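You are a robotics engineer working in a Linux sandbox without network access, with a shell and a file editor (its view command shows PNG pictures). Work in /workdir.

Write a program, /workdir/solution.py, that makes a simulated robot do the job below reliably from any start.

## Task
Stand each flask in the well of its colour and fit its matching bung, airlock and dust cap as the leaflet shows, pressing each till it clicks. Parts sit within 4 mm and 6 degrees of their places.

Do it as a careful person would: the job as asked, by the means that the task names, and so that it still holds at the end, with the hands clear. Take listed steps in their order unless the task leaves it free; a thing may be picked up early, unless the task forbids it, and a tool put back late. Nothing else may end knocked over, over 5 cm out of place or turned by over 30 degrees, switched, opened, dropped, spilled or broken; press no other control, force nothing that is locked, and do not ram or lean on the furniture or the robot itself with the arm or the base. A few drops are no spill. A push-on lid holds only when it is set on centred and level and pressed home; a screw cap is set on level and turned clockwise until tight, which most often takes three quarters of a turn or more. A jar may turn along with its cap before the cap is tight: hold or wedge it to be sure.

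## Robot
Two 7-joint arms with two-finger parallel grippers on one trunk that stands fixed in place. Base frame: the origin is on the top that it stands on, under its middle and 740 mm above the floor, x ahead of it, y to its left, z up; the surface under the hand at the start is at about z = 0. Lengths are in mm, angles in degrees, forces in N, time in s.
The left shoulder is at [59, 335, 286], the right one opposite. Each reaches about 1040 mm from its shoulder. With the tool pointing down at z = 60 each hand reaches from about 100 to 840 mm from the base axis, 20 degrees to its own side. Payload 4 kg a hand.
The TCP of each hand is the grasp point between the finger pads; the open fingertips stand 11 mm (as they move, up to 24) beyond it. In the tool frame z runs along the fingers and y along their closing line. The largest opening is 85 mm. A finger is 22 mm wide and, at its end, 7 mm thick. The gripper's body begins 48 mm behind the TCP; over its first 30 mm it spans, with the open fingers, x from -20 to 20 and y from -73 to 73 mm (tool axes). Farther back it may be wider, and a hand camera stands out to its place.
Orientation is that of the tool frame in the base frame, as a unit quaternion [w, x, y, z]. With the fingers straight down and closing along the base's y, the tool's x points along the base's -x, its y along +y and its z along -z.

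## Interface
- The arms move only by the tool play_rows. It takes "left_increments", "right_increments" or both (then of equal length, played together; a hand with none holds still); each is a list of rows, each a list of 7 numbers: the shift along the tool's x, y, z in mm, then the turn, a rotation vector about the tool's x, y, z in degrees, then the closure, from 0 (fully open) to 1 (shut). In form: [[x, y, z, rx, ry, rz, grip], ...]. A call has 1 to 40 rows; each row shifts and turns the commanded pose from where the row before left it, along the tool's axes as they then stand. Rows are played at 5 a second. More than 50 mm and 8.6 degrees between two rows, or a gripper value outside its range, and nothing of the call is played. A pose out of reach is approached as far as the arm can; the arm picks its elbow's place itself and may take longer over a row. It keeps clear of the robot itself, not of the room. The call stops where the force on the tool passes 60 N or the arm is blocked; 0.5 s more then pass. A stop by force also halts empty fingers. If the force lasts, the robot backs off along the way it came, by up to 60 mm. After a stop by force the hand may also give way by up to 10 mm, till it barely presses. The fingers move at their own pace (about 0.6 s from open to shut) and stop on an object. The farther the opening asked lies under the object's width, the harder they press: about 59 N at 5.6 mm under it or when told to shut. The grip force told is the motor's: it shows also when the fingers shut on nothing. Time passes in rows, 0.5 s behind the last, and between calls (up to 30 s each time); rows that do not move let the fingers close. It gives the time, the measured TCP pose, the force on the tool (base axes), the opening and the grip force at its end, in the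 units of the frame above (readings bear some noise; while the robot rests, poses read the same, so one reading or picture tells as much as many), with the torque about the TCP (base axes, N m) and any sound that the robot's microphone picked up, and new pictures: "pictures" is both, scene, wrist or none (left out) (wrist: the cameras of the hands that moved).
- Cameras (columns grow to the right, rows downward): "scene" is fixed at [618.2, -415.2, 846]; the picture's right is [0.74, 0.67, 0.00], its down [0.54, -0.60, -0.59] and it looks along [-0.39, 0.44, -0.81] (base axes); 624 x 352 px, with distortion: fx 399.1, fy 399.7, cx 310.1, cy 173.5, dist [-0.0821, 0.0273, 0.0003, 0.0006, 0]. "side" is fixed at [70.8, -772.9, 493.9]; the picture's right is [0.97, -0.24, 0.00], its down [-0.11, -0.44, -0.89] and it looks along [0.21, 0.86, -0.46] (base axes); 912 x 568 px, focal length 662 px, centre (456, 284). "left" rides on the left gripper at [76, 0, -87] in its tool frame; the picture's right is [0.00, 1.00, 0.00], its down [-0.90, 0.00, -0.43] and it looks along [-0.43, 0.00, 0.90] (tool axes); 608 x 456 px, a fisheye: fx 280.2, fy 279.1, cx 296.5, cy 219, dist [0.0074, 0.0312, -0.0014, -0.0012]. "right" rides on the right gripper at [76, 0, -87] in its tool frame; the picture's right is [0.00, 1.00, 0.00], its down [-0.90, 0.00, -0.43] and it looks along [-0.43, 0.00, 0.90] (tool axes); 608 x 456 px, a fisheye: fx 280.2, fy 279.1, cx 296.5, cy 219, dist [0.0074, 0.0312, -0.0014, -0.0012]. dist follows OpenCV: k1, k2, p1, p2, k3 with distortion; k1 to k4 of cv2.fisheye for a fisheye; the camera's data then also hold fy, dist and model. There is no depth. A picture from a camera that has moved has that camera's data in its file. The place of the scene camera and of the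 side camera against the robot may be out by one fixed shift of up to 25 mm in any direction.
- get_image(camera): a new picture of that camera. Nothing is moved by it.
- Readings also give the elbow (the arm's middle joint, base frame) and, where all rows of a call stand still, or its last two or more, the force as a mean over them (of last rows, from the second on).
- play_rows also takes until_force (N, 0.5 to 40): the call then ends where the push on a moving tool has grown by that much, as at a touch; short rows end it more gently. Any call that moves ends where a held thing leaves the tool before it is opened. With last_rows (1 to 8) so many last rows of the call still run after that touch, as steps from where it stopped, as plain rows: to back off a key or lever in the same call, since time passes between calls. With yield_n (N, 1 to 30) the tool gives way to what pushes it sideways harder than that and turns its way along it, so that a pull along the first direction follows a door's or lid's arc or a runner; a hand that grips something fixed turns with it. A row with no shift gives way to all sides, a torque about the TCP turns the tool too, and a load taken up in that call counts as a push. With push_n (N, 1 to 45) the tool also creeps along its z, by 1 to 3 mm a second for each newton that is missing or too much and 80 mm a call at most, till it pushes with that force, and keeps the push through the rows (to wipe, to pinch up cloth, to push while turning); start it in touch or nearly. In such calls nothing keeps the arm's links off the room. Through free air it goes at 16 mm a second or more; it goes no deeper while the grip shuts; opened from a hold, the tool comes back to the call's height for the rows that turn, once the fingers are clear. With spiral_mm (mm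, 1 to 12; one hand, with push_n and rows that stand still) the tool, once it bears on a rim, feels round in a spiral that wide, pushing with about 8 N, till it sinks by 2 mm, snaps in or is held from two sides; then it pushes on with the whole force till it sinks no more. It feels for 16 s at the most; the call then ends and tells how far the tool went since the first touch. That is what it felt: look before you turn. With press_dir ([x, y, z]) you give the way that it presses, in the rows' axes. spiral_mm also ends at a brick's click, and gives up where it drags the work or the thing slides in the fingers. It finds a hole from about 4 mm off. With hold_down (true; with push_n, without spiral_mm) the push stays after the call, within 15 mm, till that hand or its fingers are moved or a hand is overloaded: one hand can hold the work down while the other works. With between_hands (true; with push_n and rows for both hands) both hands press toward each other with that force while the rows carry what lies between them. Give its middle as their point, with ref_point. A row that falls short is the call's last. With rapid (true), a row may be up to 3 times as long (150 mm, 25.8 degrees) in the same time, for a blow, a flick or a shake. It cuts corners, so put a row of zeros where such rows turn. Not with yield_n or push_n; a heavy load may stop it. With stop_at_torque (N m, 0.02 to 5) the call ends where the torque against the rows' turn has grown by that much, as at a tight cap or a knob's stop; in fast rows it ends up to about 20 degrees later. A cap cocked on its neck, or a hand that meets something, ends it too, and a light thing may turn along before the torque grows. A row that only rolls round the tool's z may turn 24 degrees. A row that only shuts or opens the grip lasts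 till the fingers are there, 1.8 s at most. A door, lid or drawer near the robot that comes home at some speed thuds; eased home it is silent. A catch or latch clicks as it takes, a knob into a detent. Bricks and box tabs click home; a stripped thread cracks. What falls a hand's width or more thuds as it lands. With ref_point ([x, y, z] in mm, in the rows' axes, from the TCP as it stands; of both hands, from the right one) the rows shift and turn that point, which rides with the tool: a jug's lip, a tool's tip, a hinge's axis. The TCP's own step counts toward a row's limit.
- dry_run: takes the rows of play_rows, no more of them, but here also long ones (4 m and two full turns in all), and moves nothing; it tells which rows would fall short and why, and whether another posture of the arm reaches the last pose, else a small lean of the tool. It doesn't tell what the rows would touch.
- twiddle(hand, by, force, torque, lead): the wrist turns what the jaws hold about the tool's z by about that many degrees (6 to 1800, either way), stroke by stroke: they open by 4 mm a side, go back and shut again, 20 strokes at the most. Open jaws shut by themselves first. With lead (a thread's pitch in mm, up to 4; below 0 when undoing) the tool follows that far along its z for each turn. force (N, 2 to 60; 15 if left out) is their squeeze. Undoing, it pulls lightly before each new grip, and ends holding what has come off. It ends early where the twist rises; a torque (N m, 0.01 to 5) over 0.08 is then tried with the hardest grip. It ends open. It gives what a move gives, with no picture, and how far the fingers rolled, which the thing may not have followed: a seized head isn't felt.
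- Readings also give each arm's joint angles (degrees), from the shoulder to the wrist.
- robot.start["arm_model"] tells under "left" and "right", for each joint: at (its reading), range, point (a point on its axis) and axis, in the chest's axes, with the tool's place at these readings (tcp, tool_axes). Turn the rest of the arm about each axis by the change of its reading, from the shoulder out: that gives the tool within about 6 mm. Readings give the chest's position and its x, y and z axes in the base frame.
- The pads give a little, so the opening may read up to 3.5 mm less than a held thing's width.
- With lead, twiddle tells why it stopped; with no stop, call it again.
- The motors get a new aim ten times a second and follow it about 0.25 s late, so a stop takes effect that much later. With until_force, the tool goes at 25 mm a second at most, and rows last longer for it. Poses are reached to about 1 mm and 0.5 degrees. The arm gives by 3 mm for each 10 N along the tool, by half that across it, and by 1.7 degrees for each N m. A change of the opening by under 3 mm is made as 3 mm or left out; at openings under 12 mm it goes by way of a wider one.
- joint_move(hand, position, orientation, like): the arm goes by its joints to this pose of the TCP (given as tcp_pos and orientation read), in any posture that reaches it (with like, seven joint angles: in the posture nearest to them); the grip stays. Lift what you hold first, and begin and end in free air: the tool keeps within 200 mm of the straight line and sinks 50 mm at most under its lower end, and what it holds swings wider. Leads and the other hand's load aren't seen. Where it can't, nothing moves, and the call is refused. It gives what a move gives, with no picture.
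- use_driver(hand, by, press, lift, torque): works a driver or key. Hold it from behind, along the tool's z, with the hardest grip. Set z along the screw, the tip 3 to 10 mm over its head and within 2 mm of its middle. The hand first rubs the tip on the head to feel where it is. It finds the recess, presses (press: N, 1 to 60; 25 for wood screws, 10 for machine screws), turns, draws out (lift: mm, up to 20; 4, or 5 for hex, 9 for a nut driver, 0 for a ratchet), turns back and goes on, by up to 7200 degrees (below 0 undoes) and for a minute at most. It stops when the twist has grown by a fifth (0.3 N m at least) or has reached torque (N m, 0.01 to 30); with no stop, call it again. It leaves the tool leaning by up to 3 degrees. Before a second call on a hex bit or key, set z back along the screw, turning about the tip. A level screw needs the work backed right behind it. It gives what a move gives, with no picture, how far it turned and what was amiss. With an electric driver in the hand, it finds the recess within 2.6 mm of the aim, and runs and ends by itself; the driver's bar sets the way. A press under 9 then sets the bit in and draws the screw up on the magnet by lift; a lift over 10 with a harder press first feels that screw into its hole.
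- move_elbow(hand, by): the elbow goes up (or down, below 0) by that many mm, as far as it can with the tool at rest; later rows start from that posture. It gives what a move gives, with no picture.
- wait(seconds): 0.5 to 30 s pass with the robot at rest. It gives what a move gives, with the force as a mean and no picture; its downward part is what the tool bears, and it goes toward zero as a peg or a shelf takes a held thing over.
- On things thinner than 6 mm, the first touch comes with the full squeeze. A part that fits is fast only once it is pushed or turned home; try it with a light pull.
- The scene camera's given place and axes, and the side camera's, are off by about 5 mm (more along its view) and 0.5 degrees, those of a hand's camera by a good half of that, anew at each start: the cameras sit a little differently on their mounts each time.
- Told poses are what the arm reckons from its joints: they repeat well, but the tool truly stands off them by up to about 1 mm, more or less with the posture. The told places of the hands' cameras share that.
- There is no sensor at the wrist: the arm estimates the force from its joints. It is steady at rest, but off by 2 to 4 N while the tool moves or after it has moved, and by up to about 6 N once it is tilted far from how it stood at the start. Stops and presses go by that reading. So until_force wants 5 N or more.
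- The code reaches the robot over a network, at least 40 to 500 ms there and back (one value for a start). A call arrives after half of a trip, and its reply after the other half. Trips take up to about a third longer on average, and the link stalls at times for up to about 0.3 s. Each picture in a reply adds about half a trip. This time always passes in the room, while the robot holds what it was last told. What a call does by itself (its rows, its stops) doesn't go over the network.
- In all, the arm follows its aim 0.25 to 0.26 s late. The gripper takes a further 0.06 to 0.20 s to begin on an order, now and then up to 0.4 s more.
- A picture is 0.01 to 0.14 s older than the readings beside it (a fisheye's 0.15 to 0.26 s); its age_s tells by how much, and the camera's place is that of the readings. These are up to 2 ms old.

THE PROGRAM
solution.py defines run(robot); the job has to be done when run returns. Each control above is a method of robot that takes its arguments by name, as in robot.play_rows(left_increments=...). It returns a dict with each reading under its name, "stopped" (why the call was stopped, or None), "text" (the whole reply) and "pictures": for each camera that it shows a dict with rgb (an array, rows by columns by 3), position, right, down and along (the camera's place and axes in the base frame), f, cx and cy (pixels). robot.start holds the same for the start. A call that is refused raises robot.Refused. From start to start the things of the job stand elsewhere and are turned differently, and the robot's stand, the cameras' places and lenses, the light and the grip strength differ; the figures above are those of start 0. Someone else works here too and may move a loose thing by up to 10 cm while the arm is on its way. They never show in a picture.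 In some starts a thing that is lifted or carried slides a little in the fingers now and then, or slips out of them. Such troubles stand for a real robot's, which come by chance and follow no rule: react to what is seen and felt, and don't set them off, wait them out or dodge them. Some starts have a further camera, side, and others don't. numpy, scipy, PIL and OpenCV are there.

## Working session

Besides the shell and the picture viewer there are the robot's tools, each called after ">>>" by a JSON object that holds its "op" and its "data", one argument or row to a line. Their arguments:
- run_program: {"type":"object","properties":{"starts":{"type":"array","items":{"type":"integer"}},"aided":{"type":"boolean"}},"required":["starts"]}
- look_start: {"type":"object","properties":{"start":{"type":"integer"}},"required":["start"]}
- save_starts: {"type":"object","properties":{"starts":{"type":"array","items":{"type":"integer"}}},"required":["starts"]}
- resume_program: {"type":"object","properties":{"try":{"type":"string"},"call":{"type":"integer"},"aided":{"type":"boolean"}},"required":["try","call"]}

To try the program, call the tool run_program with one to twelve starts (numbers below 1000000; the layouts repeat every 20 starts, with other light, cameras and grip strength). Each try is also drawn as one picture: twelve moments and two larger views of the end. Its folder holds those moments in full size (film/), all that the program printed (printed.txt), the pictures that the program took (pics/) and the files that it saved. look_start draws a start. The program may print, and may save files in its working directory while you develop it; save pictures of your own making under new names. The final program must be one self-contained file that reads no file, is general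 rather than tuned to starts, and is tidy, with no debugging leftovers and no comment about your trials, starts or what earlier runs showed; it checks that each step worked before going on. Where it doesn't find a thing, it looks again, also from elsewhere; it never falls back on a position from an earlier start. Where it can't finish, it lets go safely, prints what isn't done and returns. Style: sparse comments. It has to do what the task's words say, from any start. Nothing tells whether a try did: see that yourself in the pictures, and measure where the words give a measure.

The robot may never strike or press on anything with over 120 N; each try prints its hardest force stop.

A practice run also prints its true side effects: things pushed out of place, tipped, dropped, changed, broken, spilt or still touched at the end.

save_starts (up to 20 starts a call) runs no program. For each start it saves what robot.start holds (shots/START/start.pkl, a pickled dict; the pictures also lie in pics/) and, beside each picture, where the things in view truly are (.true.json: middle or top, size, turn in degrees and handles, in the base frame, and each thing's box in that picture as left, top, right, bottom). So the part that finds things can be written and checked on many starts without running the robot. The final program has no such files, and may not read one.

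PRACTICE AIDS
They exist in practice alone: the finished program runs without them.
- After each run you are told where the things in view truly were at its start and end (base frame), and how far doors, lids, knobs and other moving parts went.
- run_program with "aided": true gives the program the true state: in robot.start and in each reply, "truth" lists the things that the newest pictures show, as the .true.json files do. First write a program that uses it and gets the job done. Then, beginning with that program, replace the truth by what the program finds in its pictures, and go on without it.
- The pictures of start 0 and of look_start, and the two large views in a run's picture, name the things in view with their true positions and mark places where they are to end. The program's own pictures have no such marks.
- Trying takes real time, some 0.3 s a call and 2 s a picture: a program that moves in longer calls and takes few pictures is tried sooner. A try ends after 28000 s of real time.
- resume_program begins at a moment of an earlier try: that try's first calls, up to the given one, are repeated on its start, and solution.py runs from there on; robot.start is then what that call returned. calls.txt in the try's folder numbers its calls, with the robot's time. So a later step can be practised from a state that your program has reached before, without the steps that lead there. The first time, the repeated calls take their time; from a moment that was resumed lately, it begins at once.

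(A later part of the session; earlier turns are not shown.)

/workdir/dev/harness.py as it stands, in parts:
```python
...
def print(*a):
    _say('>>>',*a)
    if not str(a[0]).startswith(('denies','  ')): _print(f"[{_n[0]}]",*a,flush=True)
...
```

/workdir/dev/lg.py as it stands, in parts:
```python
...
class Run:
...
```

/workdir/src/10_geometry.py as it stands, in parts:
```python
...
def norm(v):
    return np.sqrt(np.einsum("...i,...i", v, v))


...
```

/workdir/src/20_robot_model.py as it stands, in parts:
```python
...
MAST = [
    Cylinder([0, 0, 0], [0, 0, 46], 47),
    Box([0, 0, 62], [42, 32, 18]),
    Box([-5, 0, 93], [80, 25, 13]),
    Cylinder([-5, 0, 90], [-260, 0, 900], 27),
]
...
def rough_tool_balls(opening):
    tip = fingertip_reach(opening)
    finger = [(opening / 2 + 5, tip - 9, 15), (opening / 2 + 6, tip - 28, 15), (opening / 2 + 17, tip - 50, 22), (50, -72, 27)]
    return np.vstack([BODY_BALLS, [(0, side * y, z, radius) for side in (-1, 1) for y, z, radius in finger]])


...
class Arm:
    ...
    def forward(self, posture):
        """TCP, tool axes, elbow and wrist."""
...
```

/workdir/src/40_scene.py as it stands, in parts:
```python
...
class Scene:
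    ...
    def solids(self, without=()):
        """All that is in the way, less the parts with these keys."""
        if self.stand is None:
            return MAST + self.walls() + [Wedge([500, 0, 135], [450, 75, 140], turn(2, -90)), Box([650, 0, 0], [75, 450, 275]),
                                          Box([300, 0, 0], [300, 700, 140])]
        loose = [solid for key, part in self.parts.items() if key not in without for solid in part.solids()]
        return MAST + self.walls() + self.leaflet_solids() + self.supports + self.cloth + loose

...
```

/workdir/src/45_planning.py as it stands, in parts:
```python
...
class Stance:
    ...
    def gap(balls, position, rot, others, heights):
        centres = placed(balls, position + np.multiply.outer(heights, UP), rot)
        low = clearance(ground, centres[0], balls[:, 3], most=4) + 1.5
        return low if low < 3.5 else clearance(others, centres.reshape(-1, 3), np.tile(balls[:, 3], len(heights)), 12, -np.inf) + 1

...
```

```bash
cd /workdir && cat > dev/t.py <<'E'
from lg import *
import re
A=Run('023_start60').arms; np.set_printoptions(precision=0,suppress=True,linewidth=200)
print({h:[x.round() for x in (a.forward(a.parked)[0],a.forward(a.parked)[2],a.forward(a.parked)[3])] for h,a in A.items()})
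for f in sorted(glob.glob('runs/02*/dbg.txt')):
    L=open(f).read().split('\n'); seen=collections.Counter()
    for i,l in enumerate(L):
        m=re.search(r'refused joint_move was refused: (.*) \[(.*)\] \[(.*)\]',l)
        if m: seen[m[1][:25],m[2],m[3]]+=1
    for (why,q,p),n in seen.items():
        q=np.array(q.split(),float); p=np.array(p.split(),float)
        h=min(A,key=lambda h:norm(A[h].forward(q)[0]-p)); t,rot,e,w=A[h].forward(q); o=A['left' if h=='right' else 'right']
        g=[A[h].gap(q,s,rough_tool_balls(60)) for s in ([],MAST,o.solids(o.parked,rough_tool_balls(85)))]
        if n>1: print(f[5:16],n,why,h,q,'tcp',t,'wrist',w,'cam',t+rot@[76,0,-97],np.round(g))
E
OMP_NUM_THREADS=1 python3 dev/t.py; grep -c refused runs/02*/dbg.txt | tr '\n' ' '
```

```text
{'left': [array([269., 405., 636.]), array([-111.,  280.,  667.]), array([102., 344., 890.])], 'right': [array([ 269., -405.,  636.]), array([-111., -280.,  667.]), array([ 102., -344.,  890.])]}
021_start23 3 it found no way there; no right [ 77.  40. -30. 108.  84.  40.   6.] tcp [102. 238. 115.] wrist [  5.  95. 371.] cam [ -0. 207. 176.] [30. 30. 30.]
021_start23 7 it found no way there; no right [ 138.   74.   45.   61.   16.   76. -131.] tcp [ 14. 251. 105.] wrist [-259.  223.  248.] cam [-36. 224. 215.] [30. 28. 30.]
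021_start23 4 it found no way there; no left [154.  55. -30. 130.  28.  72. 139.] tcp [ 13. 255. 106.] wrist [-258.  308.  246.] cam [-35. 287. 215.] [-7. -7. -7.]
021_start23 4 it found no way there; no left [ 101.   51.    0.  103.   56.   89. -158.] tcp [252. -25. 188.] wrist [ -30. -126.  268.] cam [182. -50. 286.] [30. 23. 30.]
021_start44 3 it found no way there; no right [100.  40. -15.  91.  61.  93. -58.] tcp [165. 136. 263.] wrist [-107.  145.  411.] cam [ 88. 214. 320.] [30. 14. 30.]
021_start44 2 it found no way there; no left [ 108.   44.   15.  107.   37.   92. -153.] tcp [227.  81. 240.] wrist [  -2. -112.  319.] cam [170.  33. 338.] [30. 23. 30.]
021_start49 2 it found no way there; no left [ 37.  15.  -7.  92. -68.  -9.   1.] tcp [ 605. -121.  529.] wrist [361.  55. 602.] cam [575. -13. 581.] [30. 30. 30.]
021_start54 3 it found no way there; no right [ 99.  56. -30.  86.  58.  89.  24.] tcp [ 50. 136. 101.] wrist [-175.  155.  314.] cam [-72. 146. 113.] [30.  6. 30.]
021_start54 2 it found no way there; no right [ 32.  16.  -1.  99. -84.  -5. -19.] tcp [646.  19. 430.] wrist [ 396. -112.  558.] cam [597. -91. 457.] [30. 30. 30.]
022_start47 3 it found no way there; no left [105.  33.  -9.  83.  27.  83. -50.] tcp [  21. -113.  230.] wrist [-119. -147.  504.] cam [   1. -196.  320.] [30. 13. 30.]
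022_start51 2 it found no way there; no right [ -4.  63. -15. 119. -78.  92.  -1.] tcp [343.   5. 256.] wrist [ 422. -283.  174.] cam [364. -66. 157.] [30. 30. 30.]
022_start56 3 it found no way there; no right [ 84. -22. -20. 100.   5.  29.  15.] tcp [-72. 101. 639.] wrist [ -32. -191.  733.] cam [-97.  25. 732.] [30. 18. 30.]
022_start56 4 it found no way there; no right [ 105.   47.   -6.   69.   33.   93. -129.] tcp [ 61. 159. 199.] wrist [-123.  230.  437.] cam [ 62. 172. 321.] [30. 20. 19.]
022_start56 2 it found no way there; no right [ 103.   57.   -8.   69.   38.   97. -146.] tcp [ 95. 136. 139.] wrist [-117.  250.  334.] cam [ 72. 152. 259.] [30. 21. 30.]
022_start56 3 it found no way there; no right [ 103.   52.  -10.   82.   32.   90. -110.] tcp [ 70.  71. 121.] wrist [-118.  197.  332.] cam [ 72. 139. 224.] [30. 15. 30.]
022_start56 2 it found no way there; no right [ 102.   58.   -4.   80.   48.   98. -128.] tcp [179.  98. 158.] wrist [-80. 219. 277.] cam [135. 150. 260.] [30. 25. 30.]
022_start56 2 it found no way there; no left [104.  43.   0.  92.  27.  65.  39.] tcp [  80. -113.  102.] wrist [ -64. -164.  371.] cam [ -27. -153.  149.] [30. 25. 30.]
022_start64 3 it found no way there; no left [ 83.   1. -33.  61.  41. 104.  31.] tcp [ 98. -42. 618.] wrist [-59.  80. 855.] cam [ -1. -61. 689.] [30. 30. 30.]
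022_start77 2 it found no way there; no right [-19.  63. -15. 117. 116. -93.  -7.] tcp [356. -91. 252.] wrist [ 433. -381.  174.] cam [ 385. -201.  301.] [30. 30. 30.]
022_start77 2 it found no way there; no left [ 102.   55.    0.   79. -129.  -70. -132.] tcp [ 172. -225.  104.] wrist [ -60. -228.  309.] cam [  49. -227.  111.] [30. 30. 22.]
023_start61 3 it found no way there; no left [ 99. -22. -21.  76.  35.  49. -30.] tcp [-70. -34. 828.] wrist [-59. 274. 852.] cam [-74.  57. 911.] [30. 30. 30.]
runs/020_start21/dbg.txt:0 runs/020_start23/dbg.txt:0 runs/020_start25/dbg.txt:0 runs/020_start26/dbg.txt:0 runs/020_start28/dbg.txt:0 runs/020_start39/dbg.txt:0 runs/021_start23/dbg.txt:18 runs/021_start40/dbg.txt:1 runs/021_start44/dbg.txt:5 runs/021_start49/dbg.txt:2 runs/021_start52/dbg.txt:1 runs/021_start54/dbg.txt:6 runs/021_start57/dbg.txt:0 runs/021_start58/dbg.txt:1 runs/022_start42/dbg.txt:0 runs/022_start47/dbg.txt:4 runs/022_start50/dbg.txt:1 runs/022_start51/dbg.txt:2 runs/022_start53/dbg.txt:1 runs/022_start55/dbg.txt:0 runs/022_start56/dbg.txt:20 runs/022_start64/dbg.txt:3 runs/022_start77/dbg.txt:7 runs/023_start60/dbg.txt:3 runs/023_start61/dbg.txt:5 runs/023_start66/dbg.txt:3 runs/023_start73/dbg.txt:1 
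```

```bash
cd /workdir && ls && wc -l src/*.py && cat build.sh && ls runs | tail -20
```

```text
a.png
b.png
build.sh
dev
mont.py
pics
runs
shots
solution.py
src
start0
truth.py
  158 src/10_geometry.py
  206 src/20_robot_model.py
  115 src/25_things.py
   79 src/30_vision.py
  197 src/35_fitting.py
  345 src/40_scene.py
  178 src/45_planning.py
  193 src/50_hand.py
  441 src/60_job.py
 1912 total
#!/bin/bash
# build.sh [dev files...]: concatenates src/ (and dev extras) into solution.py
cd /workdir; cat src/*.py "$@" > solution.py; python3 -c "import ast;ast.parse(open('solution.py').read())"
021_start40
021_start44
021_start49
021_start52
021_start54
021_start57
021_start58
022_start42
022_start47
022_start50
022_start51
022_start53
022_start55
022_start56
022_start64
022_start77
023_start60
023_start61
023_start66
023_start73
```

```bash
cd /workdir && cat src/10_geometry.py src/20_robot_model.py src/25_things.py
```

```text
"""Stands three flasks in their wells and fits each with its bung, airlock and dust cap.

Lengths are in mm, forces in N; angles are in degrees unless a name says otherwise.
"""
import collections
import contextlib
import functools
import itertools
from dataclasses import dataclass, replace

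import cv2
import numpy as np
from scipy import ndimage, optimize
from scipy.spatial.transform import Rotation

UP = np.array([0.0, 0.0, 1.0])


# ---------------------------------------------------------------- geometry

def norm(v):
    return np.sqrt(np.einsum("...i,...i", v, v))


def unit(v):
    v = np.asarray(v, float)
    return v / np.maximum(norm(v), 1e-12)[..., None]


def turn(axis, degrees):
    """Rotation matrices about the x (0), y (1) or z (2) axis."""
    a = np.radians(np.asarray(degrees, float))
    i, j = (axis + 1) % 3, (axis + 2) % 3
    m = np.zeros(a.shape + (3, 3))
    m[..., axis, axis] = 1
    m[..., i, i] = m[..., j, j] = np.cos(a)
    m[..., j, i] = np.sin(a)
    m[..., i, j] = -np.sin(a)
    return m


def rotvec(radians):
    return Rotation.from_rotvec(radians).as_matrix()


def apply(rot, v):
    return np.einsum("...ij,...j->...i", rot, v)


def transposed(rot):
    return np.swapaxes(rot, -1, -2)


def heading(yaw, tilt=90.0):
    return (turn(2, yaw) @ turn(1, tilt))[..., 2]


def angle_between(a, b):
    return np.degrees(np.arccos(np.clip(np.einsum("...i,...i", unit(a), unit(b)), -1, 1)))


def yaw_of(v):
    return np.degrees(np.arctan2(v[..., 1], v[..., 0]))


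def frame_along(axis):
    """Axes whose z is the given one and whose y is level."""
    return turn(2, yaw_of(axis)) @ turn(1, angle_between(axis, UP))


def least_turn(start, end):
    return rotvec(unit(np.cross(start, end)) * np.radians(angle_between(start, end)))


def tool_down(yaw=0.0, lean=0.0):
    """Fingers down; at yaw 0 the camera is on the robot's side, and a lean points the fingers away from it."""
    return turn(2, yaw) @ turn(1, 180.0 - np.asarray(lean, float))


def grid(*ranges):
    return np.stack(np.meshgrid(*ranges, indexing="ij"), -1).reshape(-1, len(ranges)).astype(float)


def box_distance(excess):
    return norm(np.maximum(excess, 0)) + np.minimum(excess.max(-1), 0)


class Box:
    def __init__(self, centre, half, rot=np.eye(3)):
        self.centre, self.half, self.rot = np.array(centre, float), np.array(half, float), rot
        self.reach = norm(self.half)

    def distance(self, points):
        return box_distance(np.abs((points - self.centre) @ self.rot) - self.half)


class Wedge(Box):
    """A box less what lies above its diagonal, which rises along its own y."""

    def distance(self, points):
        local = (points - self.centre) @ self.rot
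        above = local @ unit([0, -self.half[2], self.half[1]])
        return np.maximum(box_distance(np.abs(local) - self.half), above)


class Cylinder:
    def __init__(self, start, end, radius):
        start, end = np.array(start, float), np.array(end, float)
        self.centre, self.axis = (start + end) / 2, unit(end - start)
        self.half, self.radius = norm(end - start) / 2, radius
        self.reach = np.hypot(self.half, radius)

    def distance(self, points):
        offset = points - self.centre
        along = offset @ self.axis
        across = np.sqrt(np.maximum(np.einsum("...i,...i", offset, offset) - along ** 2, 0)) - self.radius
        along = np.abs(along) - self.half
        return np.hypot(np.maximum(along, 0), np.maximum(across, 0)) + np.minimum(np.maximum(along, across), 0)


class Balls:
    def __init__(self, centres, radii):
        self.centres, self.radii = centres, radii
        self.centre = centres.mean(0)
        self.reach = (norm(centres - self.centre) + radii).max()

    def distance(self, points):
        square = (points ** 2).sum(-1)[..., None] - 2 * points @ self.centres.T + (self.centres ** 2).sum(-1)
        return (np.sqrt(np.maximum(square, 0)) - self.radii).min(-1)


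class Voxels:
    def __init__(self, points, step):
        self.step, self.corner = step, points.min(0) - 15 * step
        cells = np.round((points - self.corner) / step).astype(int)
        empty = np.ones(cells.max(0) + 16, bool)
        empty[tuple(cells.T)] = False
        self.field = step * (ndimage.distance_transform_edt(empty) - ndimage.distance_transform_edt(~empty))
        self.centre = points.mean(0)
        self.reach = norm(points - self.centre).max()

    def distance(self, points):
        return ndimage.map_coordinates(self.field, np.moveaxis((points - self.corner) / self.step, -1, 0), order=1, mode="nearest")


def clearance(solids, centres, radii, most=40.0, table=0.0):
    """Least gap of each set of balls (..., n, 3) to the solids and the table, capped at most."""
    gaps = np.minimum(centres[..., 2] - radii - table, most).reshape(-1)
    points = centres.reshape(-1, 3)
    radii = np.broadcast_to(radii, centres.shape[:-1]).reshape(-1)
    square = np.einsum("ij,ij->i", points, points)
    for solid in solids:
        away = square - 2 * points @ solid.centre + solid.centre @ solid.centre
        near = np.flatnonzero(away < (solid.reach + radii + most) ** 2)
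        gaps[near] = np.minimum(gaps[near], solid.distance(points[near]) - radii[near])
    return gaps.reshape(centres.shape[:-1]).min(-1)


# ---------------------------------------------------------------- the robot's body

PAD_LENGTH, PAD_HALF_WIDTH, FULL_OPENING = 37.5, 11.0, 85.0
CAMERA_IN_TOOL = np.array([76.0, 0.0, -87.0])
MAST = [
    Cylinder([0, 0, 0], [0, 0, 46], 47),
    Box([0, 0, 62], [42, 32, 18]),
    Box([-5, 0, 93], [80, 25, 13]),
    Cylinder([-5, 0, 90], [-260, 0, 900], 27),
]


def fingertip_reach(opening):
    """How far the fingertips stand beyond the TCP."""
    return np.sqrt(57.5 ** 2 - (np.asarray(opening) / 2 - 5.7) ** 2) - 33.0


def finger_balls(opening):
    """Both fingers with their links, as balls (x, y, z, radius) in the tool frame."""
    face, tip = opening / 2, fingertip_reach(opening)
    balls = []
    for x in (-10, -3.5, 3.5, 10):
        balls += [(x, face + 1, tip - z, 1) for z in (1, 7, 14, 21, 28, 36)] + [(x, face + 6, tip - z, 1) for z in (1, 7)]
    balls += [(x, face + 10.5, tip - z, 3) for x in (-5, 0, 5) for z in (9, 15, 21, 27, 34)]
    knuckle, root = np.array([face + 26, tip - 51]), np.array([55 + 7 * min(1, opening / 60), -63.5 - 0.28 * opening])
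    for x in (-6.5, 6.5):
        balls += [(x, face + 9, tip - 42, 7), (x, face + 17, tip - 48, 7)]
        balls += [(x, *(knuckle + share * (root - knuckle)), 7.5) for share in (0, 0.25, 0.5, 0.75, 1)]
    for x, share in itertools.product((-12, 12), (0.0, 0.3, 0.6)):
        balls.append((x, face + 7 + share * (6 - face), tip - 45 - share * (tip + 32), 7.5))
    balls = np.array(balls, float)
    return np.vstack([balls, balls * [1, -1, 1, 1]])


BODY_BALLS = np.array(
    [(0, y, -64, 18) for y in (-20, 0, 20)] + [(0, y, -84, 21) for y in (-24, 0, 24)]
    + [(20 * np.cos(a), 20 * np.sin(a), -111, 19) for a in np.arange(8) * np.pi / 4]
    + [(0, 0, z, 41) for z in (-135, -165, -195, -225)] + [(0, 0, -265, 52), (0, 0, -310, 60)]
    + [(-44, y, z, 15) for y in (-7, 7) for z in (-89, -109)]
    + [(82, 0, -97, 21), (54, 0, -113, 12)] + [(x, y, -151, 20) for x, y in ((66, -30), (66, 0), (66, 30), (44, -22), (44, 22))],
    float)


@functools.lru_cache(64)
def tool_balls(opening):
    return np.vstack([finger_balls(opening), BODY_BALLS])


def rough_tool_balls(opening):
    tip = fingertip_reach(opening)
    finger = [(opening / 2 + 5, tip - 9, 15), (opening / 2 + 6, tip - 28, 15), (opening / 2 + 17, tip - 50, 22), (50, -72, 27)]
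    return np.vstack([BODY_BALLS, [(0, side * y, z, radius) for side in (-1, 1) for y, z, radius in finger]])


def placed(balls, position, rot):
    """Centres of balls that ride with poses (...,), as (..., n, 3)."""
    return position[..., None, :] + balls[:, :3] @ transposed(rot)


class Arm:
    """Kinematics of one arm. A posture is seven joint angles; the third one picks the elbow's place."""

    LINK_RADII = np.array([56, 54, 54, 58, 68, 52, 48, 48], float)

    def __init__(self, model, chest):
        points = np.vstack([model["point"], model["tcp"]]) + chest
        axes = unit(model["axis"])
        for i, angle in enumerate(model["at"]):
            back = rotvec(-np.radians(angle) * axes[i])
            points[i + 1:] = points[i] + (points[i + 1:] - points[i]) @ back.T
            axes[i + 1:] = axes[i + 1:] @ back.T
        self.sign = np.sign(axes[:, 1] + axes[:, 2])
        self.low, self.high = np.array(model["range"]).T
        self.shoulder = np.array([*points[0, :2], points[1, 2]])
        self.upper = np.array([0, points[2, 1] - points[0, 1], points[3, 2] - points[1, 2]])
        self.fore = np.array([0, points[4, 1] - points[2, 1], points[5, 2] - points[3, 2]])
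        self.hand = points[7, 2] - points[5, 2]
        self.side = np.sign(self.shoulder[1])
        self.parked = np.array([20 * self.side * self.sign[0], -25, 0, 70, 0, 100, 0])
        self.random = np.random.default_rng(0)
        foot = self.shoulder * [1, 1, 0]
        self.column = [Cylinder(foot, foot + 240 * UP, 47.5), Balls(self.shoulder[None], np.array([70.0]))]

    def forward(self, posture):
        """TCP, tool axes, elbow and wrist."""
        q = np.moveaxis(np.asarray(posture) * self.sign, -1, 0)
        rot = turn(2, q[0]) @ turn(1, q[1])
        elbow = self.shoulder + apply(rot, self.upper)
        rot = rot @ turn(2, q[2]) @ turn(1, q[3])
        wrist = elbow + apply(rot, self.fore)
        rot = rot @ turn(2, q[4]) @ turn(1, q[5]) @ turn(2, q[6] + 180)
        return wrist + self.hand * rot[..., 2], rot, elbow, wrist

    def inverse(self, position, rot, swivel, flip):
        """Postures with the elbow up; flip (+1 or -1) is the side to which the wrist bends. NaN out of reach."""
        goal = position - self.hand * rot[..., 2] - self.shoulder
        q3 = np.radians(swivel * self.sign[2])
        (_, o1, l1), (_, o2, l2) = self.upper, self.fore
        a, b = 2 * l1 * l2, 2 * o1 * l2 * np.sin(q3)
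        c = norm(goal) ** 2 - o1 ** 2 - o2 ** 2 - l1 ** 2 - l2 ** 2 - 2 * o1 * o2 * np.cos(q3)
        with np.errstate(invalid="ignore"):
            q3, q4 = np.broadcast_arrays(np.degrees(q3), np.degrees(np.arctan2(b, a) + np.arccos(c / np.hypot(a, b))))
            bend = turn(2, q3) @ turn(1, q4)
            v = self.upper + apply(bend, self.fore)
            ahead = np.sqrt(goal[..., 0] ** 2 + goal[..., 1] ** 2 - v[..., 1] ** 2)
        q1 = np.degrees(np.arctan2(goal[..., 1], goal[..., 0]) - np.arctan2(v[..., 1], ahead))
        q2 = np.degrees(np.arctan2(ahead, goal[..., 2]) - np.arctan2(v[..., 0], v[..., 2]))
        w = transposed(turn(2, q1) @ turn(1, q2) @ bend) @ rot
        q5 = np.degrees(np.arctan2(flip * w[..., 1, 2], flip * w[..., 0, 2]))
        q6 = flip * np.degrees(np.arccos(np.clip(w[..., 2, 2], -1, 1)))
        q7 = np.degrees(np.arctan2(flip * w[..., 2, 1], -flip * w[..., 2, 0])) - 180
        posture = np.stack(np.broadcast_arrays(q1, q2, q3, q4, q5, q6, q7), -1) * self.sign
        return (posture + 180) % 360 - 180

    def slack(self, posture):
        """How far a posture is from the nearest joint's end."""
        return np.nan_to_num(np.minimum(posture - self.low, self.high - posture).min(-1), nan=-999)

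    def link_centres(self, elbow, wrist):
        upper = [self.shoulder + s * (elbow - self.shoulder) for s in (0.25, 0.45, 0.65, 0.83, 1.0)]
        return np.stack(upper + [elbow + s * (wrist - elbow) for s in (0.28, 0.52, 0.76)], -2)

    def solids(self, posture, balls, margin=0.0):
        """The arm, and the balls that ride with its tool."""
        position, rot, elbow, wrist = self.forward(posture)
        return [Balls(self.link_centres(elbow, wrist), self.LINK_RADII + margin), Balls(placed(balls, position, rot), balls[:, 3] + margin)]

    def gap(self, posture, solids, balls):
        """Least gap of the arm, and of the balls that ride with its tool, to the solids and to the arm itself."""
        position, rot, elbow, wrist = self.forward(posture)
        tool, links = placed(balls, position, rot), self.link_centres(elbow, wrist)
        to_upper_arm = norm(tool[..., None, :] - links[..., None, :4, :]) - self.LINK_RADII[:4] - balls[:, 3:]
        return np.min([clearance(solids + self.column, tool, balls[:, 3]),
                       clearance(solids, links, self.LINK_RADII) - 10,
                       to_upper_arm.min((-1, -2))], axis=0)

    def postures(self, position, rot):
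        """All tried ways to reach poses (...,), as (..., ways, 7)."""
        swivel, flip = grid(np.arange(-75, 76, 15), (1, -1)).T
        return self.inverse(position[..., None, :], rot[..., None, :, :], swivel, flip)

    def strain(self, posture):
        """A cost for awkward postures: near a joint's end, with a straight wrist or elbow, or with the elbow far out."""
        slack = self.slack(posture)
        cost = np.maximum(25 - slack, 0) * 3 + np.maximum(25 - np.abs(posture[..., 5]), 0) * 2 + np.abs(posture[..., 2]) * 0.3
        return np.where(slack > 5, cost + np.maximum(75 - posture[..., 3], 0), np.inf)

    def shifted(self, posture, shifts):
        position, rot = self.forward(posture)[:2]
        return self.inverse(position + shifts, rot, posture[2], np.sign(posture[5]))

    def route(self, start, goal, solids, balls, margin=14.0):
        """Postures to pass on a clear way from start to goal, or None."""
        ends = self.gap(np.array([start, goal]), solids, balls)

        def clear(a, b):
            steps = np.linspace(a, b, int(np.abs(b - a).max() / 2) + 2)
            near_ends = [gap - 1 + 0.4 * np.abs(steps - end).max(-1) for gap, end in zip(ends, (start, goal))]
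            needed = np.minimum(np.minimum(*near_ends), margin)
            return all((self.gap(steps[part], solids, balls) >= needed[part]).all()
                       for part in (slice(None, 0, -5), slice(None)))

        def exits(end):
            return [[end]] + [[end, q] for q in self.shifted(end, np.outer((60, 130, 220), UP))
                              if self.slack(q) > 3 and np.abs(q - end).max() < 70 and clear(end, q)]

        def duration(path):
            return sum(np.abs(b - a).max() + 15 for a, b in zip(path, path[1:]))

        if clear(start, goal):
            return [goal]
        trees = exits(start), exits(goal)
        for out, back in sorted(itertools.product(*trees), key=lambda pair: duration(pair[0] + pair[1][::-1]))[1:]:
            if clear(out[-1], back[-1]):
                return out[1:] + back[::-1]
        path = self.join(trees, clear)
        if path is None:
            return None
        short, last = [], 0
        while last < len(path) - 1:
            last = next(i for i in range(len(path) - 1, last, -1) if i == last + 1 or clear(path[last], path[i]))
            short.append(path[last])
        return short

    def join(self, trees, clear):
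        """Grows two trees of paths at random till they meet; gives the path from root to root, or None."""
        roots = np.array([tree[0][0] for tree in trees] + [[*self.parked[:4], *trees[0][0][0][4:]]])
        spread, weights = np.array([35, 15, 30, 20, 50, 50, 40]), np.array([1, 1.2, 0.6, 1, 0.4, 0.5, 0.2])
        low, high = np.maximum(roots.min(0) - spread, self.low + 8), np.minimum(roots.max(0) + spread, self.high - 8)

        def nearest(tree, posture):
            return tree[norm((np.array([path[-1] for path in tree]) - posture) * weights).argmin()]

        for count in range(1500):
            grown, other = trees[count % 2], trees[1 - count % 2]
            aim = self.random.uniform(low, high)
            path = nearest(grown, aim)
            step = path[-1] + (aim - path[-1]) * min(1, self.random.uniform(8, 45) / norm((aim - path[-1]) * weights))
            if clear(path[-1], step):
                grown.append(path + [step])
                mate = nearest(other, step)
                if clear(step, mate[-1]):
                    return mate + grown[-1][::-1] if count % 2 else grown[-1] + mate[::-1]
        return None


# ---------------------------------------------------------------- the things of the job

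COLOURS = ("yellow", "green", "red")
BOARD_TOP, RACK_TOP, STAND_TOP = 9.0, 26.0, 45.0
WELL_PITCH, WELL_RADIUS, MARK_OFFSET, MARK_HALF = 88.0, 29.6, -38.0, np.array([31.0, 5.0])
BOARD_HALF, STAND_HALF = np.array([310.0, 130.0]), np.array([135.0, 45.0])
LEAFLET_HALF_WIDTH, LEAFLET_RUN, LEAFLET_HEIGHT = 210.0, 140.0, 265.0


@dataclass(frozen=True, eq=False)
class Kind:
    """A round part. Heights run along its axis from the end that goes in; discs are (radius, from, to)."""
    name: str
    length: float
    middle: float
    body: tuple      # discs that bound it
    painted: tuple   # discs that show its colour
    grips: tuple     # discs that the fingers may take
    rims: tuple      # circles (radius, height) that show as edges
    flanks: tuple    # pairs of circles between which its side shows as an edge
    rests: tuple     # (tilt, height of its middle) in which it lies still
    seat: float      # z of its lower end when fitted
    entry: float     # how deep it goes in

    @property
    def extent(self):
        return max(np.hypot(radius, end - self.middle) for radius, *ends in self.painted for end in ends)

    def hang(self, rise):
        """How far its lowest point lies under its middle when the axis has this z."""
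        return np.max([radius * np.sqrt(np.maximum(1 - rise ** 2, 0)) + (self.middle - end) * rise
                       for radius, *ends in self.body for end in ends], axis=0)


FLASK = Kind(
    "flask", length=122, middle=45, seat=27, entry=18, rests=((0, 45), (92, 28)),
    body=((29.2, 0, 78), (26.5, 78, 92), (21, 92, 103), (16, 103, 122)),
    painted=((25.3, 4, 84.5), (29.3, 27, 67.5)), grips=((16, 103, 122), (29, 24, 72)),
    rims=((24.8, 84.5), (29.3, 67.5), (29.3, 60), (29.3, 34.5), (29.3, 27), (25.5, 4), (16, 122), (11, 122)),
    flanks=(((29, 2), (29, 27)), ((29.3, 27), (29.3, 67.5)), ((26, 70), (24.8, 84.5)), ((26, 5), (26, 27)),
            ((26, 88), (16, 103)), ((16, 103), (16, 122))))
BUNG = Kind(
    "bung", length=27, middle=15, seat=137, entry=12, rests=((0, 15), (63, 14.7), (90, 15.5), (180, 12)),
    body=((9.5, 0, 3), (11, 3, 12), (15.5, 12, 27)), painted=((10.5, 0, 12), (15.5, 12, 27)), grips=((15.5, 12, 27),),
    rims=((15.5, 27), (5, 27), (15.5, 12), (9.5, 0), (5, 0)), flanks=(((15.5, 12), (15.5, 27)), ((11, 3), (11, 12))))
AIRLOCK = Kind(
    "airlock", length=60, middle=37, seat=148, entry=16, rests=((90, 15), (180, 23)),
    body=((4.5, 0, 16), (15, 18, 60)), painted=((4.5, 0, 16), (10.5, 16, 21), (12.5, 18.5, 21), (14.6, 21, 60)),
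    grips=((15, 21, 60), (4.5, 0, 16)), rims=((14.6, 60), (14.6, 21), (10, 16), (3.5, 0)), flanks=(((14.6, 21), (14.6, 60)), ((4.5, 2), (4.5, 16))))
CAP = Kind(
    "dust cap", length=14, middle=7, seat=199, entry=9, rests=((0, 7), (90, 18.5), (180, 7)),
    body=((18.5, 0, 14),), painted=((18.5, 0, 12.5), (17, 12.5, 14)), grips=((18.5, 0, 14),),
    rims=((17, 14), (18.5, 12.5), (18.5, 0), (15.5, 0)), flanks=(((18.5, 0), (18.5, 12.5)),))
KINDS = (FLASK, BUNG, AIRLOCK, CAP)


@dataclass(frozen=True, eq=False)
class Part:
    kind: Kind
    colour: str
    centre: np.ndarray
    axis: np.ndarray

    key = property(lambda self: (self.kind, self.colour))

    def __str__(self):
        return f"{self.colour} {self.kind.name}"

    def at(self, height):
        """The point of its axis at this height over its lower end."""
        return self.centre + np.multiply.outer(np.asarray(height) - self.kind.middle, self.axis)

    def moved(self, position, rot):
        return replace(self, centre=position + rot @ self.centre, axis=rot @ self.axis)

    def seen_from(self, position, rot):
        return self.moved(-position @ rot, rot.T)

    def reversed(self):
        return replace(self, axis=-self.axis)

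    def solids(self, shrink=0.0):
        return [Cylinder(self.at(low), self.at(high), radius - shrink) for radius, low, high in self.kind.body]

    def balls(self):
        """Balls that cover it."""
        return np.array([(*self.at(height), 1.15 * radius) for radius, low, high in self.kind.body
                         for height in np.linspace(low, high, int((high - low) / radius) + 2)])

    def skin(self):
        """Points all over its surface."""
        ring = heading(np.arange(0, 360, 22.5)) @ frame_along(self.axis).T
        return np.vstack([self.at(height) + radius * ring for radius, low, high in self.kind.body
                          for height in np.linspace(low, high, int((high - low) / 12) + 2)])


@dataclass(frozen=True)
class Spot:
    """Where something lies on the table."""
    x: float
    y: float
    yaw: float

    rot = property(lambda self: turn(2, self.yaw))

    def point(self, local):
        return np.asarray(local, float) @ self.rot.T + [self.x, self.y, 0]

    def local(self, points):
        return (points - [self.x, self.y, 0]) @ self.rot

    def box(self, centre, half):
        return Box(self.point(centre), half, self.rot)
```

```bash
cd /workdir && cat src/30_vision.py src/35_fitting.py
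```

```text
# ---------------------------------------------------------------- pictures

BOARD_COLOUR = np.array([0.80, 0.70, 0.555])


def ramp(value, zero, one):
    return np.clip((value - zero) / (one - zero), 0, 1)


class Camera:
    """What is learnt of a hand's camera: its colour balance and how it sits on its mount."""

    def __init__(self):
        self.gain = np.array([1.05, 1.04, 1.03]) / 255
        self.mount = np.zeros(6)
        self.doubt = np.array([1.8, 1.8, 4.0, 0.22, 0.22, 0.22])


class View:
    def __init__(self, camera, picture, robot, fingers):
        self.camera, self.picture, self.robot, self.fingers = camera, picture, robot, fingers
        self.told = np.array(picture["position"], float)
        self.told_axes = Rotation.from_matrix(np.column_stack([picture[k] for k in ("right", "down", "along")])).as_matrix()
        self.layers = {}

    origin = property(lambda self: self.told + self.told_axes @ self.camera.mount[:3])
    axes = property(lambda self: self.told_axes @ rotvec(np.radians(self.camera.mount[3:])))

    def project(self, points):
        lens = self.picture
        local = ((points - self.origin) @ self.axes).astype(np.float32)
        across = np.maximum(np.hypot(local[..., 0], local[..., 1]), 1e-6)
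        angle = np.arctan2(across, local[..., 2])
        scale = angle * np.polyval(np.float32([*lens["dist"][3::-1], 1]), np.minimum(angle, 1.3) ** 2) / across
        return local[..., 0] * scale * lens["f"] + lens["cx"], local[..., 1] * scale * lens["fy"] + lens["cy"]

    def sharpness(self, point):
        """From 0 to 1, how much this view can tell about a place."""
        offset = point - self.origin
        return ramp(unit(offset) @ self.told_axes[:, 2], 0.4, 0.6) * np.minimum(1, 340 / norm(offset)) ** 3

    def sample(self, points, *names):
        """The layers' values where the points show; zero outside the picture."""
        count = points[..., 0].size
        maps = [np.resize(m, (count // 512 + 1, 512)) for m in self.project(points.reshape(-1, 3))]
        self.layers = self.layers or self.classify()
        values = [cv2.remap(self.layers[name], *maps, cv2.INTER_LINEAR).reshape(maps[0].size, -1)[:count] for name in names]
        return [v.reshape(points.shape) / np.float32(20000) if name == "rgb" else v.reshape(points.shape[:-1]) / np.float32(255)
                for name, v in zip(names, values)]

    def classify(self):
        sharp = self.picture["rgb"] * np.float32(self.camera.gain)
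        soft = cv2.GaussianBlur(sharp, (0, 0), 0.7)
        hue, saturation, value = cv2.split(cv2.cvtColor(soft, cv2.COLOR_RGB2HSV))
        red, green, blue = cv2.split(soft)
        hue = (hue + 60) % 360 - 60
        vivid = ramp(saturation * value, 0.035, 0.07)
        lit = ramp(value, 0.12, 0.2)

        def hues(low, high, edge):
            return ramp(hue, low - edge, low + edge) * ramp(hue, high + edge, high - edge)

        layers = {
            "red": hues(-30, 17 + 9 * ramp(saturation, 0.55, 0.8), 4) * ramp(saturation, 0.22, 0.36) * ramp(red - green, 0.06, 0.11),
            "green": hues(58, 158, 6) * ramp(saturation, 0.12, 0.2) * vivid * ramp(green - red, 0.0, 0.025),
            "yellow": hues(28, 56, 4) * ramp((2 * green - red - blue) / (green + 0.25), 0.11, 0.19) * ramp(saturation, 0.35, 0.5),
            "cloth": hues(162, 197, 5) * ramp(saturation, 0.25, 0.4) * ramp(green - red, 0.02, 0.05),
            "paper": ramp(saturation, 0.22, 0.15) * ramp(value, 0.3, 0.45) * ramp(red - blue, -0.03, 0.0),
            "pale": ramp(saturation, 0.55, 0.2) * lit,
        }
        layers["paint"] = np.minimum(sum(layers[name] for name in COLOURS), 1)
        coloured = np.maximum(layers["paint"], layers["cloth"])
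        layers["slate"] = ramp(blue - red, -0.02, 0.01) * ramp(value, 0.05, 0.12) * (1 - coloured)
        layers["wood"] = hues(21, 50, 4) * ramp(saturation, 0.18, 0.26) * lit * (1 - coloured)
        layers["seen"] = np.maximum(lit, coloured)
        layers["matt"] = layers["seen"] * (1 - 0.7 * layers["paper"] * (1 - coloured))
        return {name: np.uint8(layer * 255) for name, layer in layers.items()} | {"rgb": np.uint16(sharp * 20000)}


# ---------------------------------------------------------------- fitting parts to pictures

def miss(kind, centre, axis, points, directions):
    """How far rays pass outside the coloured outline of parts (..., 3), as (..., rays); negative inside."""
    middle = points[:1].sum(0)
    points, directions, centre, axis = (np.float32(v) for v in (points - middle, directions, centre - middle, axis))
    cos = axis @ directions.T
    sin = np.sqrt(np.maximum(1 - cos ** 2, 1e-5))
    up = axis @ points.T - (axis * centre).sum(-1)[..., None]
    ahead = (points * directions).sum(-1) - centre @ directions.T
    along = (up - cos * ahead) / sin
    across = ((axis @ np.cross(points, directions).T - np.cross(axis, centre) @ directions.T) / sin) ** 2
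    cos = np.maximum(np.abs(cos), 0.02)
    gap = np.float32(np.inf)
    for radius, low, high in kind.painted:
        beyond = np.abs(along - ((low + high) / 2 - kind.middle) * sin) - (high - low) / 2 * sin
        stretched = (np.maximum(beyond, 0) / cos) ** 2
        size = np.sqrt(across + stretched)
        rim = (size - radius) * (size + 1e-3) / (np.sqrt(across + stretched / cos ** 2) + 1e-3)
        gap = np.minimum(gap, np.maximum(rim, beyond - radius * cos))
    return gap


def screen(view, centre, radius, step):
    """A square of points through the centre that faces the camera, and its two axes."""
    axes = frame_along(centre - view.origin)[:, :2].T
    ticks = np.arange(-radius, radius + step / 2, step)
    return (centre + grid(ticks, ticks) @ axes).reshape(len(ticks), len(ticks), 3), axes


def unhidden(view, points, solids):
    middle, back = points.mean(0), unit(view.origin - points)[:, None]
    far, spread, free = max(norm(view.origin - middle) - 30, 21), norm(points - middle).max(), True
    for group, steps in (([*solids, *view.robot, *view.fingers], np.arange(20, far, 12.0)), (view.fingers, np.arange(2, 40, 3.0))):
        line = middle + unit(view.origin - middle) * steps[:, None]
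        near = [solid for solid in group if solid.distance(line).min() < spread]
        free = free & (clearance(near, points[:, None] + back * steps[:, None], 0.0, most=0.0, table=-np.inf) > -0.5)
    return free & (points[:, 2] + 20 * back[:, 0, 2] > -1)


class Rays:
    """Rays past a place, each with its vote for or against a part of a colour, less those to known things of that colour."""

    def __init__(self, views, colour, centre, radius, step, solids, known, mark, labelled):
        rays = [np.zeros((0, 9))]
        for view in views:
            if view.sharpness(centre) < 0.1:
                continue
            points = screen(view, centre, radius, step)[0].reshape(-1, 3)
            points = points[norm(points - centre) < radius]
            directions = unit(points - view.origin)
            own, wood, paper, seen = view.sample(points, colour, "wood", "paper", "seen")
            against = wood + 0.5 * np.maximum(seen - own - wood - paper, 0) + paper * (0.1 if labelled else 0.5)
            weight = view.sharpness(centre) * step ** 2 * unhidden(view, points, solids)
            on_stand = points + directions * ((STAND_TOP - points[:, 2]) / np.minimum(directions[:, 2], -1e-3))[:, None]
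            weight = weight * (mark.distance(on_stand) > 2.5)
            for other in known:
                weight = weight * (miss(other.kind, other.centre, other.axis, points, directions) > 1.5)
            rays.append(np.column_stack([points, directions, own * weight, against * weight, seen * weight])[seen * weight > 0])
        rays = np.random.default_rng(0).permutation(np.vstack(rays))
        self.points, self.directions, (self.own, self.against, self.seen) = rays[:, :3], rays[:, 3:6], np.float32(rays[:, 6:].T)
        self.step = step

    def gain(self, kind, centres, axes, count):
        inside = np.clip(0.5 - miss(kind, centres, axes, self.points[:count], self.directions[:count]) / self.step, 0, 1)
        return inside @ (self.own - self.against)[:count]

    def match(self, part):
        """From 0 to 1, how well the part's outline and the patch of its colour agree; and the area in sight."""
        if len(self.points) == 0:
            return 0.0, 0.0
        gap = miss(part.kind, part.centre, part.axis, self.points, self.directions)
        inside = np.clip(0.5 - gap / self.step, 0, 1)
        spill = ((1 - inside) * (gap < 9)) @ self.own
        return float(inside @ self.own / (inside @ (self.own + self.against) + spill + 20)), float(inside @ self.seen)


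def rough_fit(rays, part, spread, swing, frame=np.eye(3), count=400):
    """Random search round a guess; spread (mm) and swing (degrees) are given along the frame's axes."""
    random = np.random.default_rng(0)
    centres, axes = part.centre[None], part.axis[None]
    for shrink in (1, 0.45, 0.25, 0.12, 0.06):
        parents = random.integers(len(centres), size=count)
        turns = random.normal(size=(count, 3)) * np.radians(swing) * shrink ** 1.4
        shifts = random.normal(size=(count, 3)) * spread * shrink ** 0.7
        centres = np.vstack([centres, centres[parents] + shifts @ frame.T])
        axes = np.vstack([axes, apply(rotvec(turns @ frame.T), axes[parents])])
        centres[:, 2] = np.maximum(centres[:, 2], part.kind.hang(axes[:, 2]) - 3)
        best = np.argsort(-rays.gain(part.kind, centres, axes, int(1300 / shrink ** 0.4)))[:max(3, int(30 * shrink))]
        centres, axes, count = centres[best], axes[best], max(count * 2 // 3, 60)
    return replace(part, centre=centres[0], axis=axes[0])


def wires(view, part, solids):
    """Points of the part's rims and flanks that the view has in sight, their outward normals and their weights."""
    kind = part.kind
    ring = heading(np.arange(0, 360, 7.5)) @ frame_along(part.axis).T
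    points, tangents, outward = [], [], []
    for radius, height in kind.rims:
        radial = ring[::1 if radius > 12 else 2]
        points.append(part.at(height) + radius * radial)
        tangents.append(np.cross(part.axis, radial) * radius * 2 * np.pi / len(radial))
        outward.append(radial)
    for ((r0, h0), (r1, h1)), sign in itertools.product(kind.flanks, (-1, 1)):
        count = int((h1 - h0) / 2.5) + 1
        shares = (np.arange(count) + 0.5) / count
        to_camera = view.origin - part.at(h0)
        to_camera -= to_camera @ part.axis * part.axis
        lean = min(r0 / max(norm(to_camera), 1e-6), 1)
        radial = lean * unit(to_camera) + sign * np.sqrt(1 - lean ** 2) * np.cross(part.axis, unit(to_camera))
        points.append(part.at(h0 + shares * (h1 - h0)) + np.outer(r0 + shares * (r1 - r0), radial))
        tangents.append(np.tile(((h1 - h0) * part.axis + (r1 - r0) * radial) / count * (lean < 1), (count, 1)))
        outward.append(np.tile(radial, (count, 1)))
    points, tangents, outward = np.vstack(points), np.vstack(tangents), np.vstack(outward)
    back = unit(view.origin - points)
    normals = np.cross(tangents, back)
    normals *= np.sign((normals * outward).sum(-1))[:, None]
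    itself = [Cylinder(part.at(low), part.at(high), radius) for radius, low, high in kind.painted]
    way = points[:, None] + back[:, None] * np.array([1.5, 3, 5, 8, 12, 17, 23, 30, 40, 50, 65, 80])[:, None]
    sight = (np.min([solid.distance(way) for solid in itself], (0, 2)) > -0.3) & unhidden(view, points, solids)
    weights = norm(normals) * sight * view.sharpness(part.centre)
    return points[weights > 0.02], unit(normals[weights > 0.02]), weights[weights > 0.02]


class Edges:
    """For each wire point, how much the pictures look like an edge at offsets (mm) along its normal."""

    def __init__(self, views, part, reach, solids):
        self.step = 0.3 if reach < 4 else 0.5
        self.offsets = np.arange(-reach - 4, reach + 4, self.step)
        rows = [np.zeros((0, 8 + len(self.offsets)))]
        for view in views:
            points, normals, weights = wires(view, part, solids) if view.sharpness(part.centre) > 0.1 else ([], [], [])
            if len(points) == 0:
                continue
            pixel = max(norm(part.centre - view.origin) / view.picture["f"], 0.15 * reach)
            own, rgb, seen = view.sample(points[:, None] + normals[:, None] * self.offsets[:, None], part.colour, "rgb", "seen")
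            slope = ndimage.gaussian_filter1d(rgb, 0.6 * pixel / self.step, axis=1, order=1, mode="nearest") * pixel / self.step
            slope = norm(slope) / (norm(rgb) + 0.25)
            half = max(int(2.5 * pixel / self.step), 1)
            inner, outer = (ndimage.correlate1d(own, np.repeat(side, [half, 1, half]) / half, mode="nearest")
                            for side in ([1, 0, 0], [0, 0, 1]))
            gap = miss(part.kind, part.centre, part.axis, points, unit(points - view.origin))[:, None]
            suits = np.where(gap > 1, 0.5, np.where(gap > -1, np.maximum(inner - outer, 0), np.maximum(inner, outer)))
            floor = 0.7 if part.kind is FLASK else 0.25
            response = slope / (slope + 0.05) * (floor + (1 - floor) * suits)
            weights = weights * (seen[:, :len(self.offsets) // 2].max(1) > 0.3)
            levers = np.radians(np.cross(points - part.centre, normals))
            rows.append(np.column_stack([normals, levers, weights, np.full(len(points), pixel), response]))
        rows = np.vstack(rows)
        self.slopes, self.weights, self.pixels, self.response = rows[:, :6], rows[:, 6], rows[:, 7], rows[:, 8:]

    def score(self, changes):
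        """Summed response after small changes (..., shift and turn) of the pose."""
        cells = np.clip(np.rint((changes @ self.slopes.T - self.offsets[0]) / self.step), 0, len(self.offsets) - 1).astype(int)
        return self.response[np.arange(len(self.weights)), cells] @ self.weights

    def nearest(self, change):
        """How far the nearest edge lies from each point after a change, and how far to trust that."""
        now = found = self.slopes @ change
        for _ in range(2):
            window = np.exp(-0.5 * ((self.offsets - found[:, None]) / (1.3 * self.pixels[:, None])) ** 2)
            share = self.response ** 4 * window + 1e-12
            found = share @ self.offsets / share.sum(1)
        strength = (self.response * share).sum(1) / share.sum(1)
        return found - now, self.weights * strength ** 2 / (1 + ((found - now) / self.pixels) ** 2) / (self.pixels ** 2 + 0.3)


def fine_fit(part, views, spread, swing, frame=np.eye(3), solids=(), reaches=(5, 2.5)):
    """Moves a part onto the edges in the views, and tells how clear those are.

    The guess holds to within spread (mm) and swing (degrees) along the frame's axes.
    """
    doubt = np.concatenate([np.broadcast_to(spread, 3), np.broadcast_to(swing, 3)]) + 1e-3
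    both = np.kron(np.eye(2), frame)
    random, total, fit, clarity = np.random.default_rng(0), np.zeros(6), part, 0.0
    for reach in reaches:
        edges = Edges(views, fit, reach, solids)
        if edges.weights.sum() < 15:
            return part, 0.0
        edges.slopes = edges.slopes @ both
        scale = np.minimum(doubt, np.repeat([reach / 2, np.degrees(reach / part.kind.extent) / 1.5], 3))
        best = np.zeros((1, 6))
        for shrink in (1, 0.6, 0.35, 0.2):
            tries = np.vstack([best, best[random.integers(len(best), size=300)] + random.normal(size=(300, 6)) * scale * shrink])
            best = tries[np.argsort(0.5 * (((total + tries) / doubt) ** 2).sum(-1) - edges.score(tries))[:10]]
        change = best[0]
        for _ in range(4):
            errors, weights = edges.nearest(change)
            change = change + np.linalg.solve(edges.slopes.T * weights @ edges.slopes + np.diag(doubt ** -2.0),
                                              edges.slopes.T @ (weights * errors) - (total + change) / doubt ** 2)
        total, clarity = total + change, edges.score(change) / edges.weights.sum()
        shift, twist = (both @ change).reshape(2, 3)
        fit = replace(fit, centre=fit.centre + shift, axis=rotvec(np.radians(twist)) @ fit.axis)
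    return fit, float(clarity)
```

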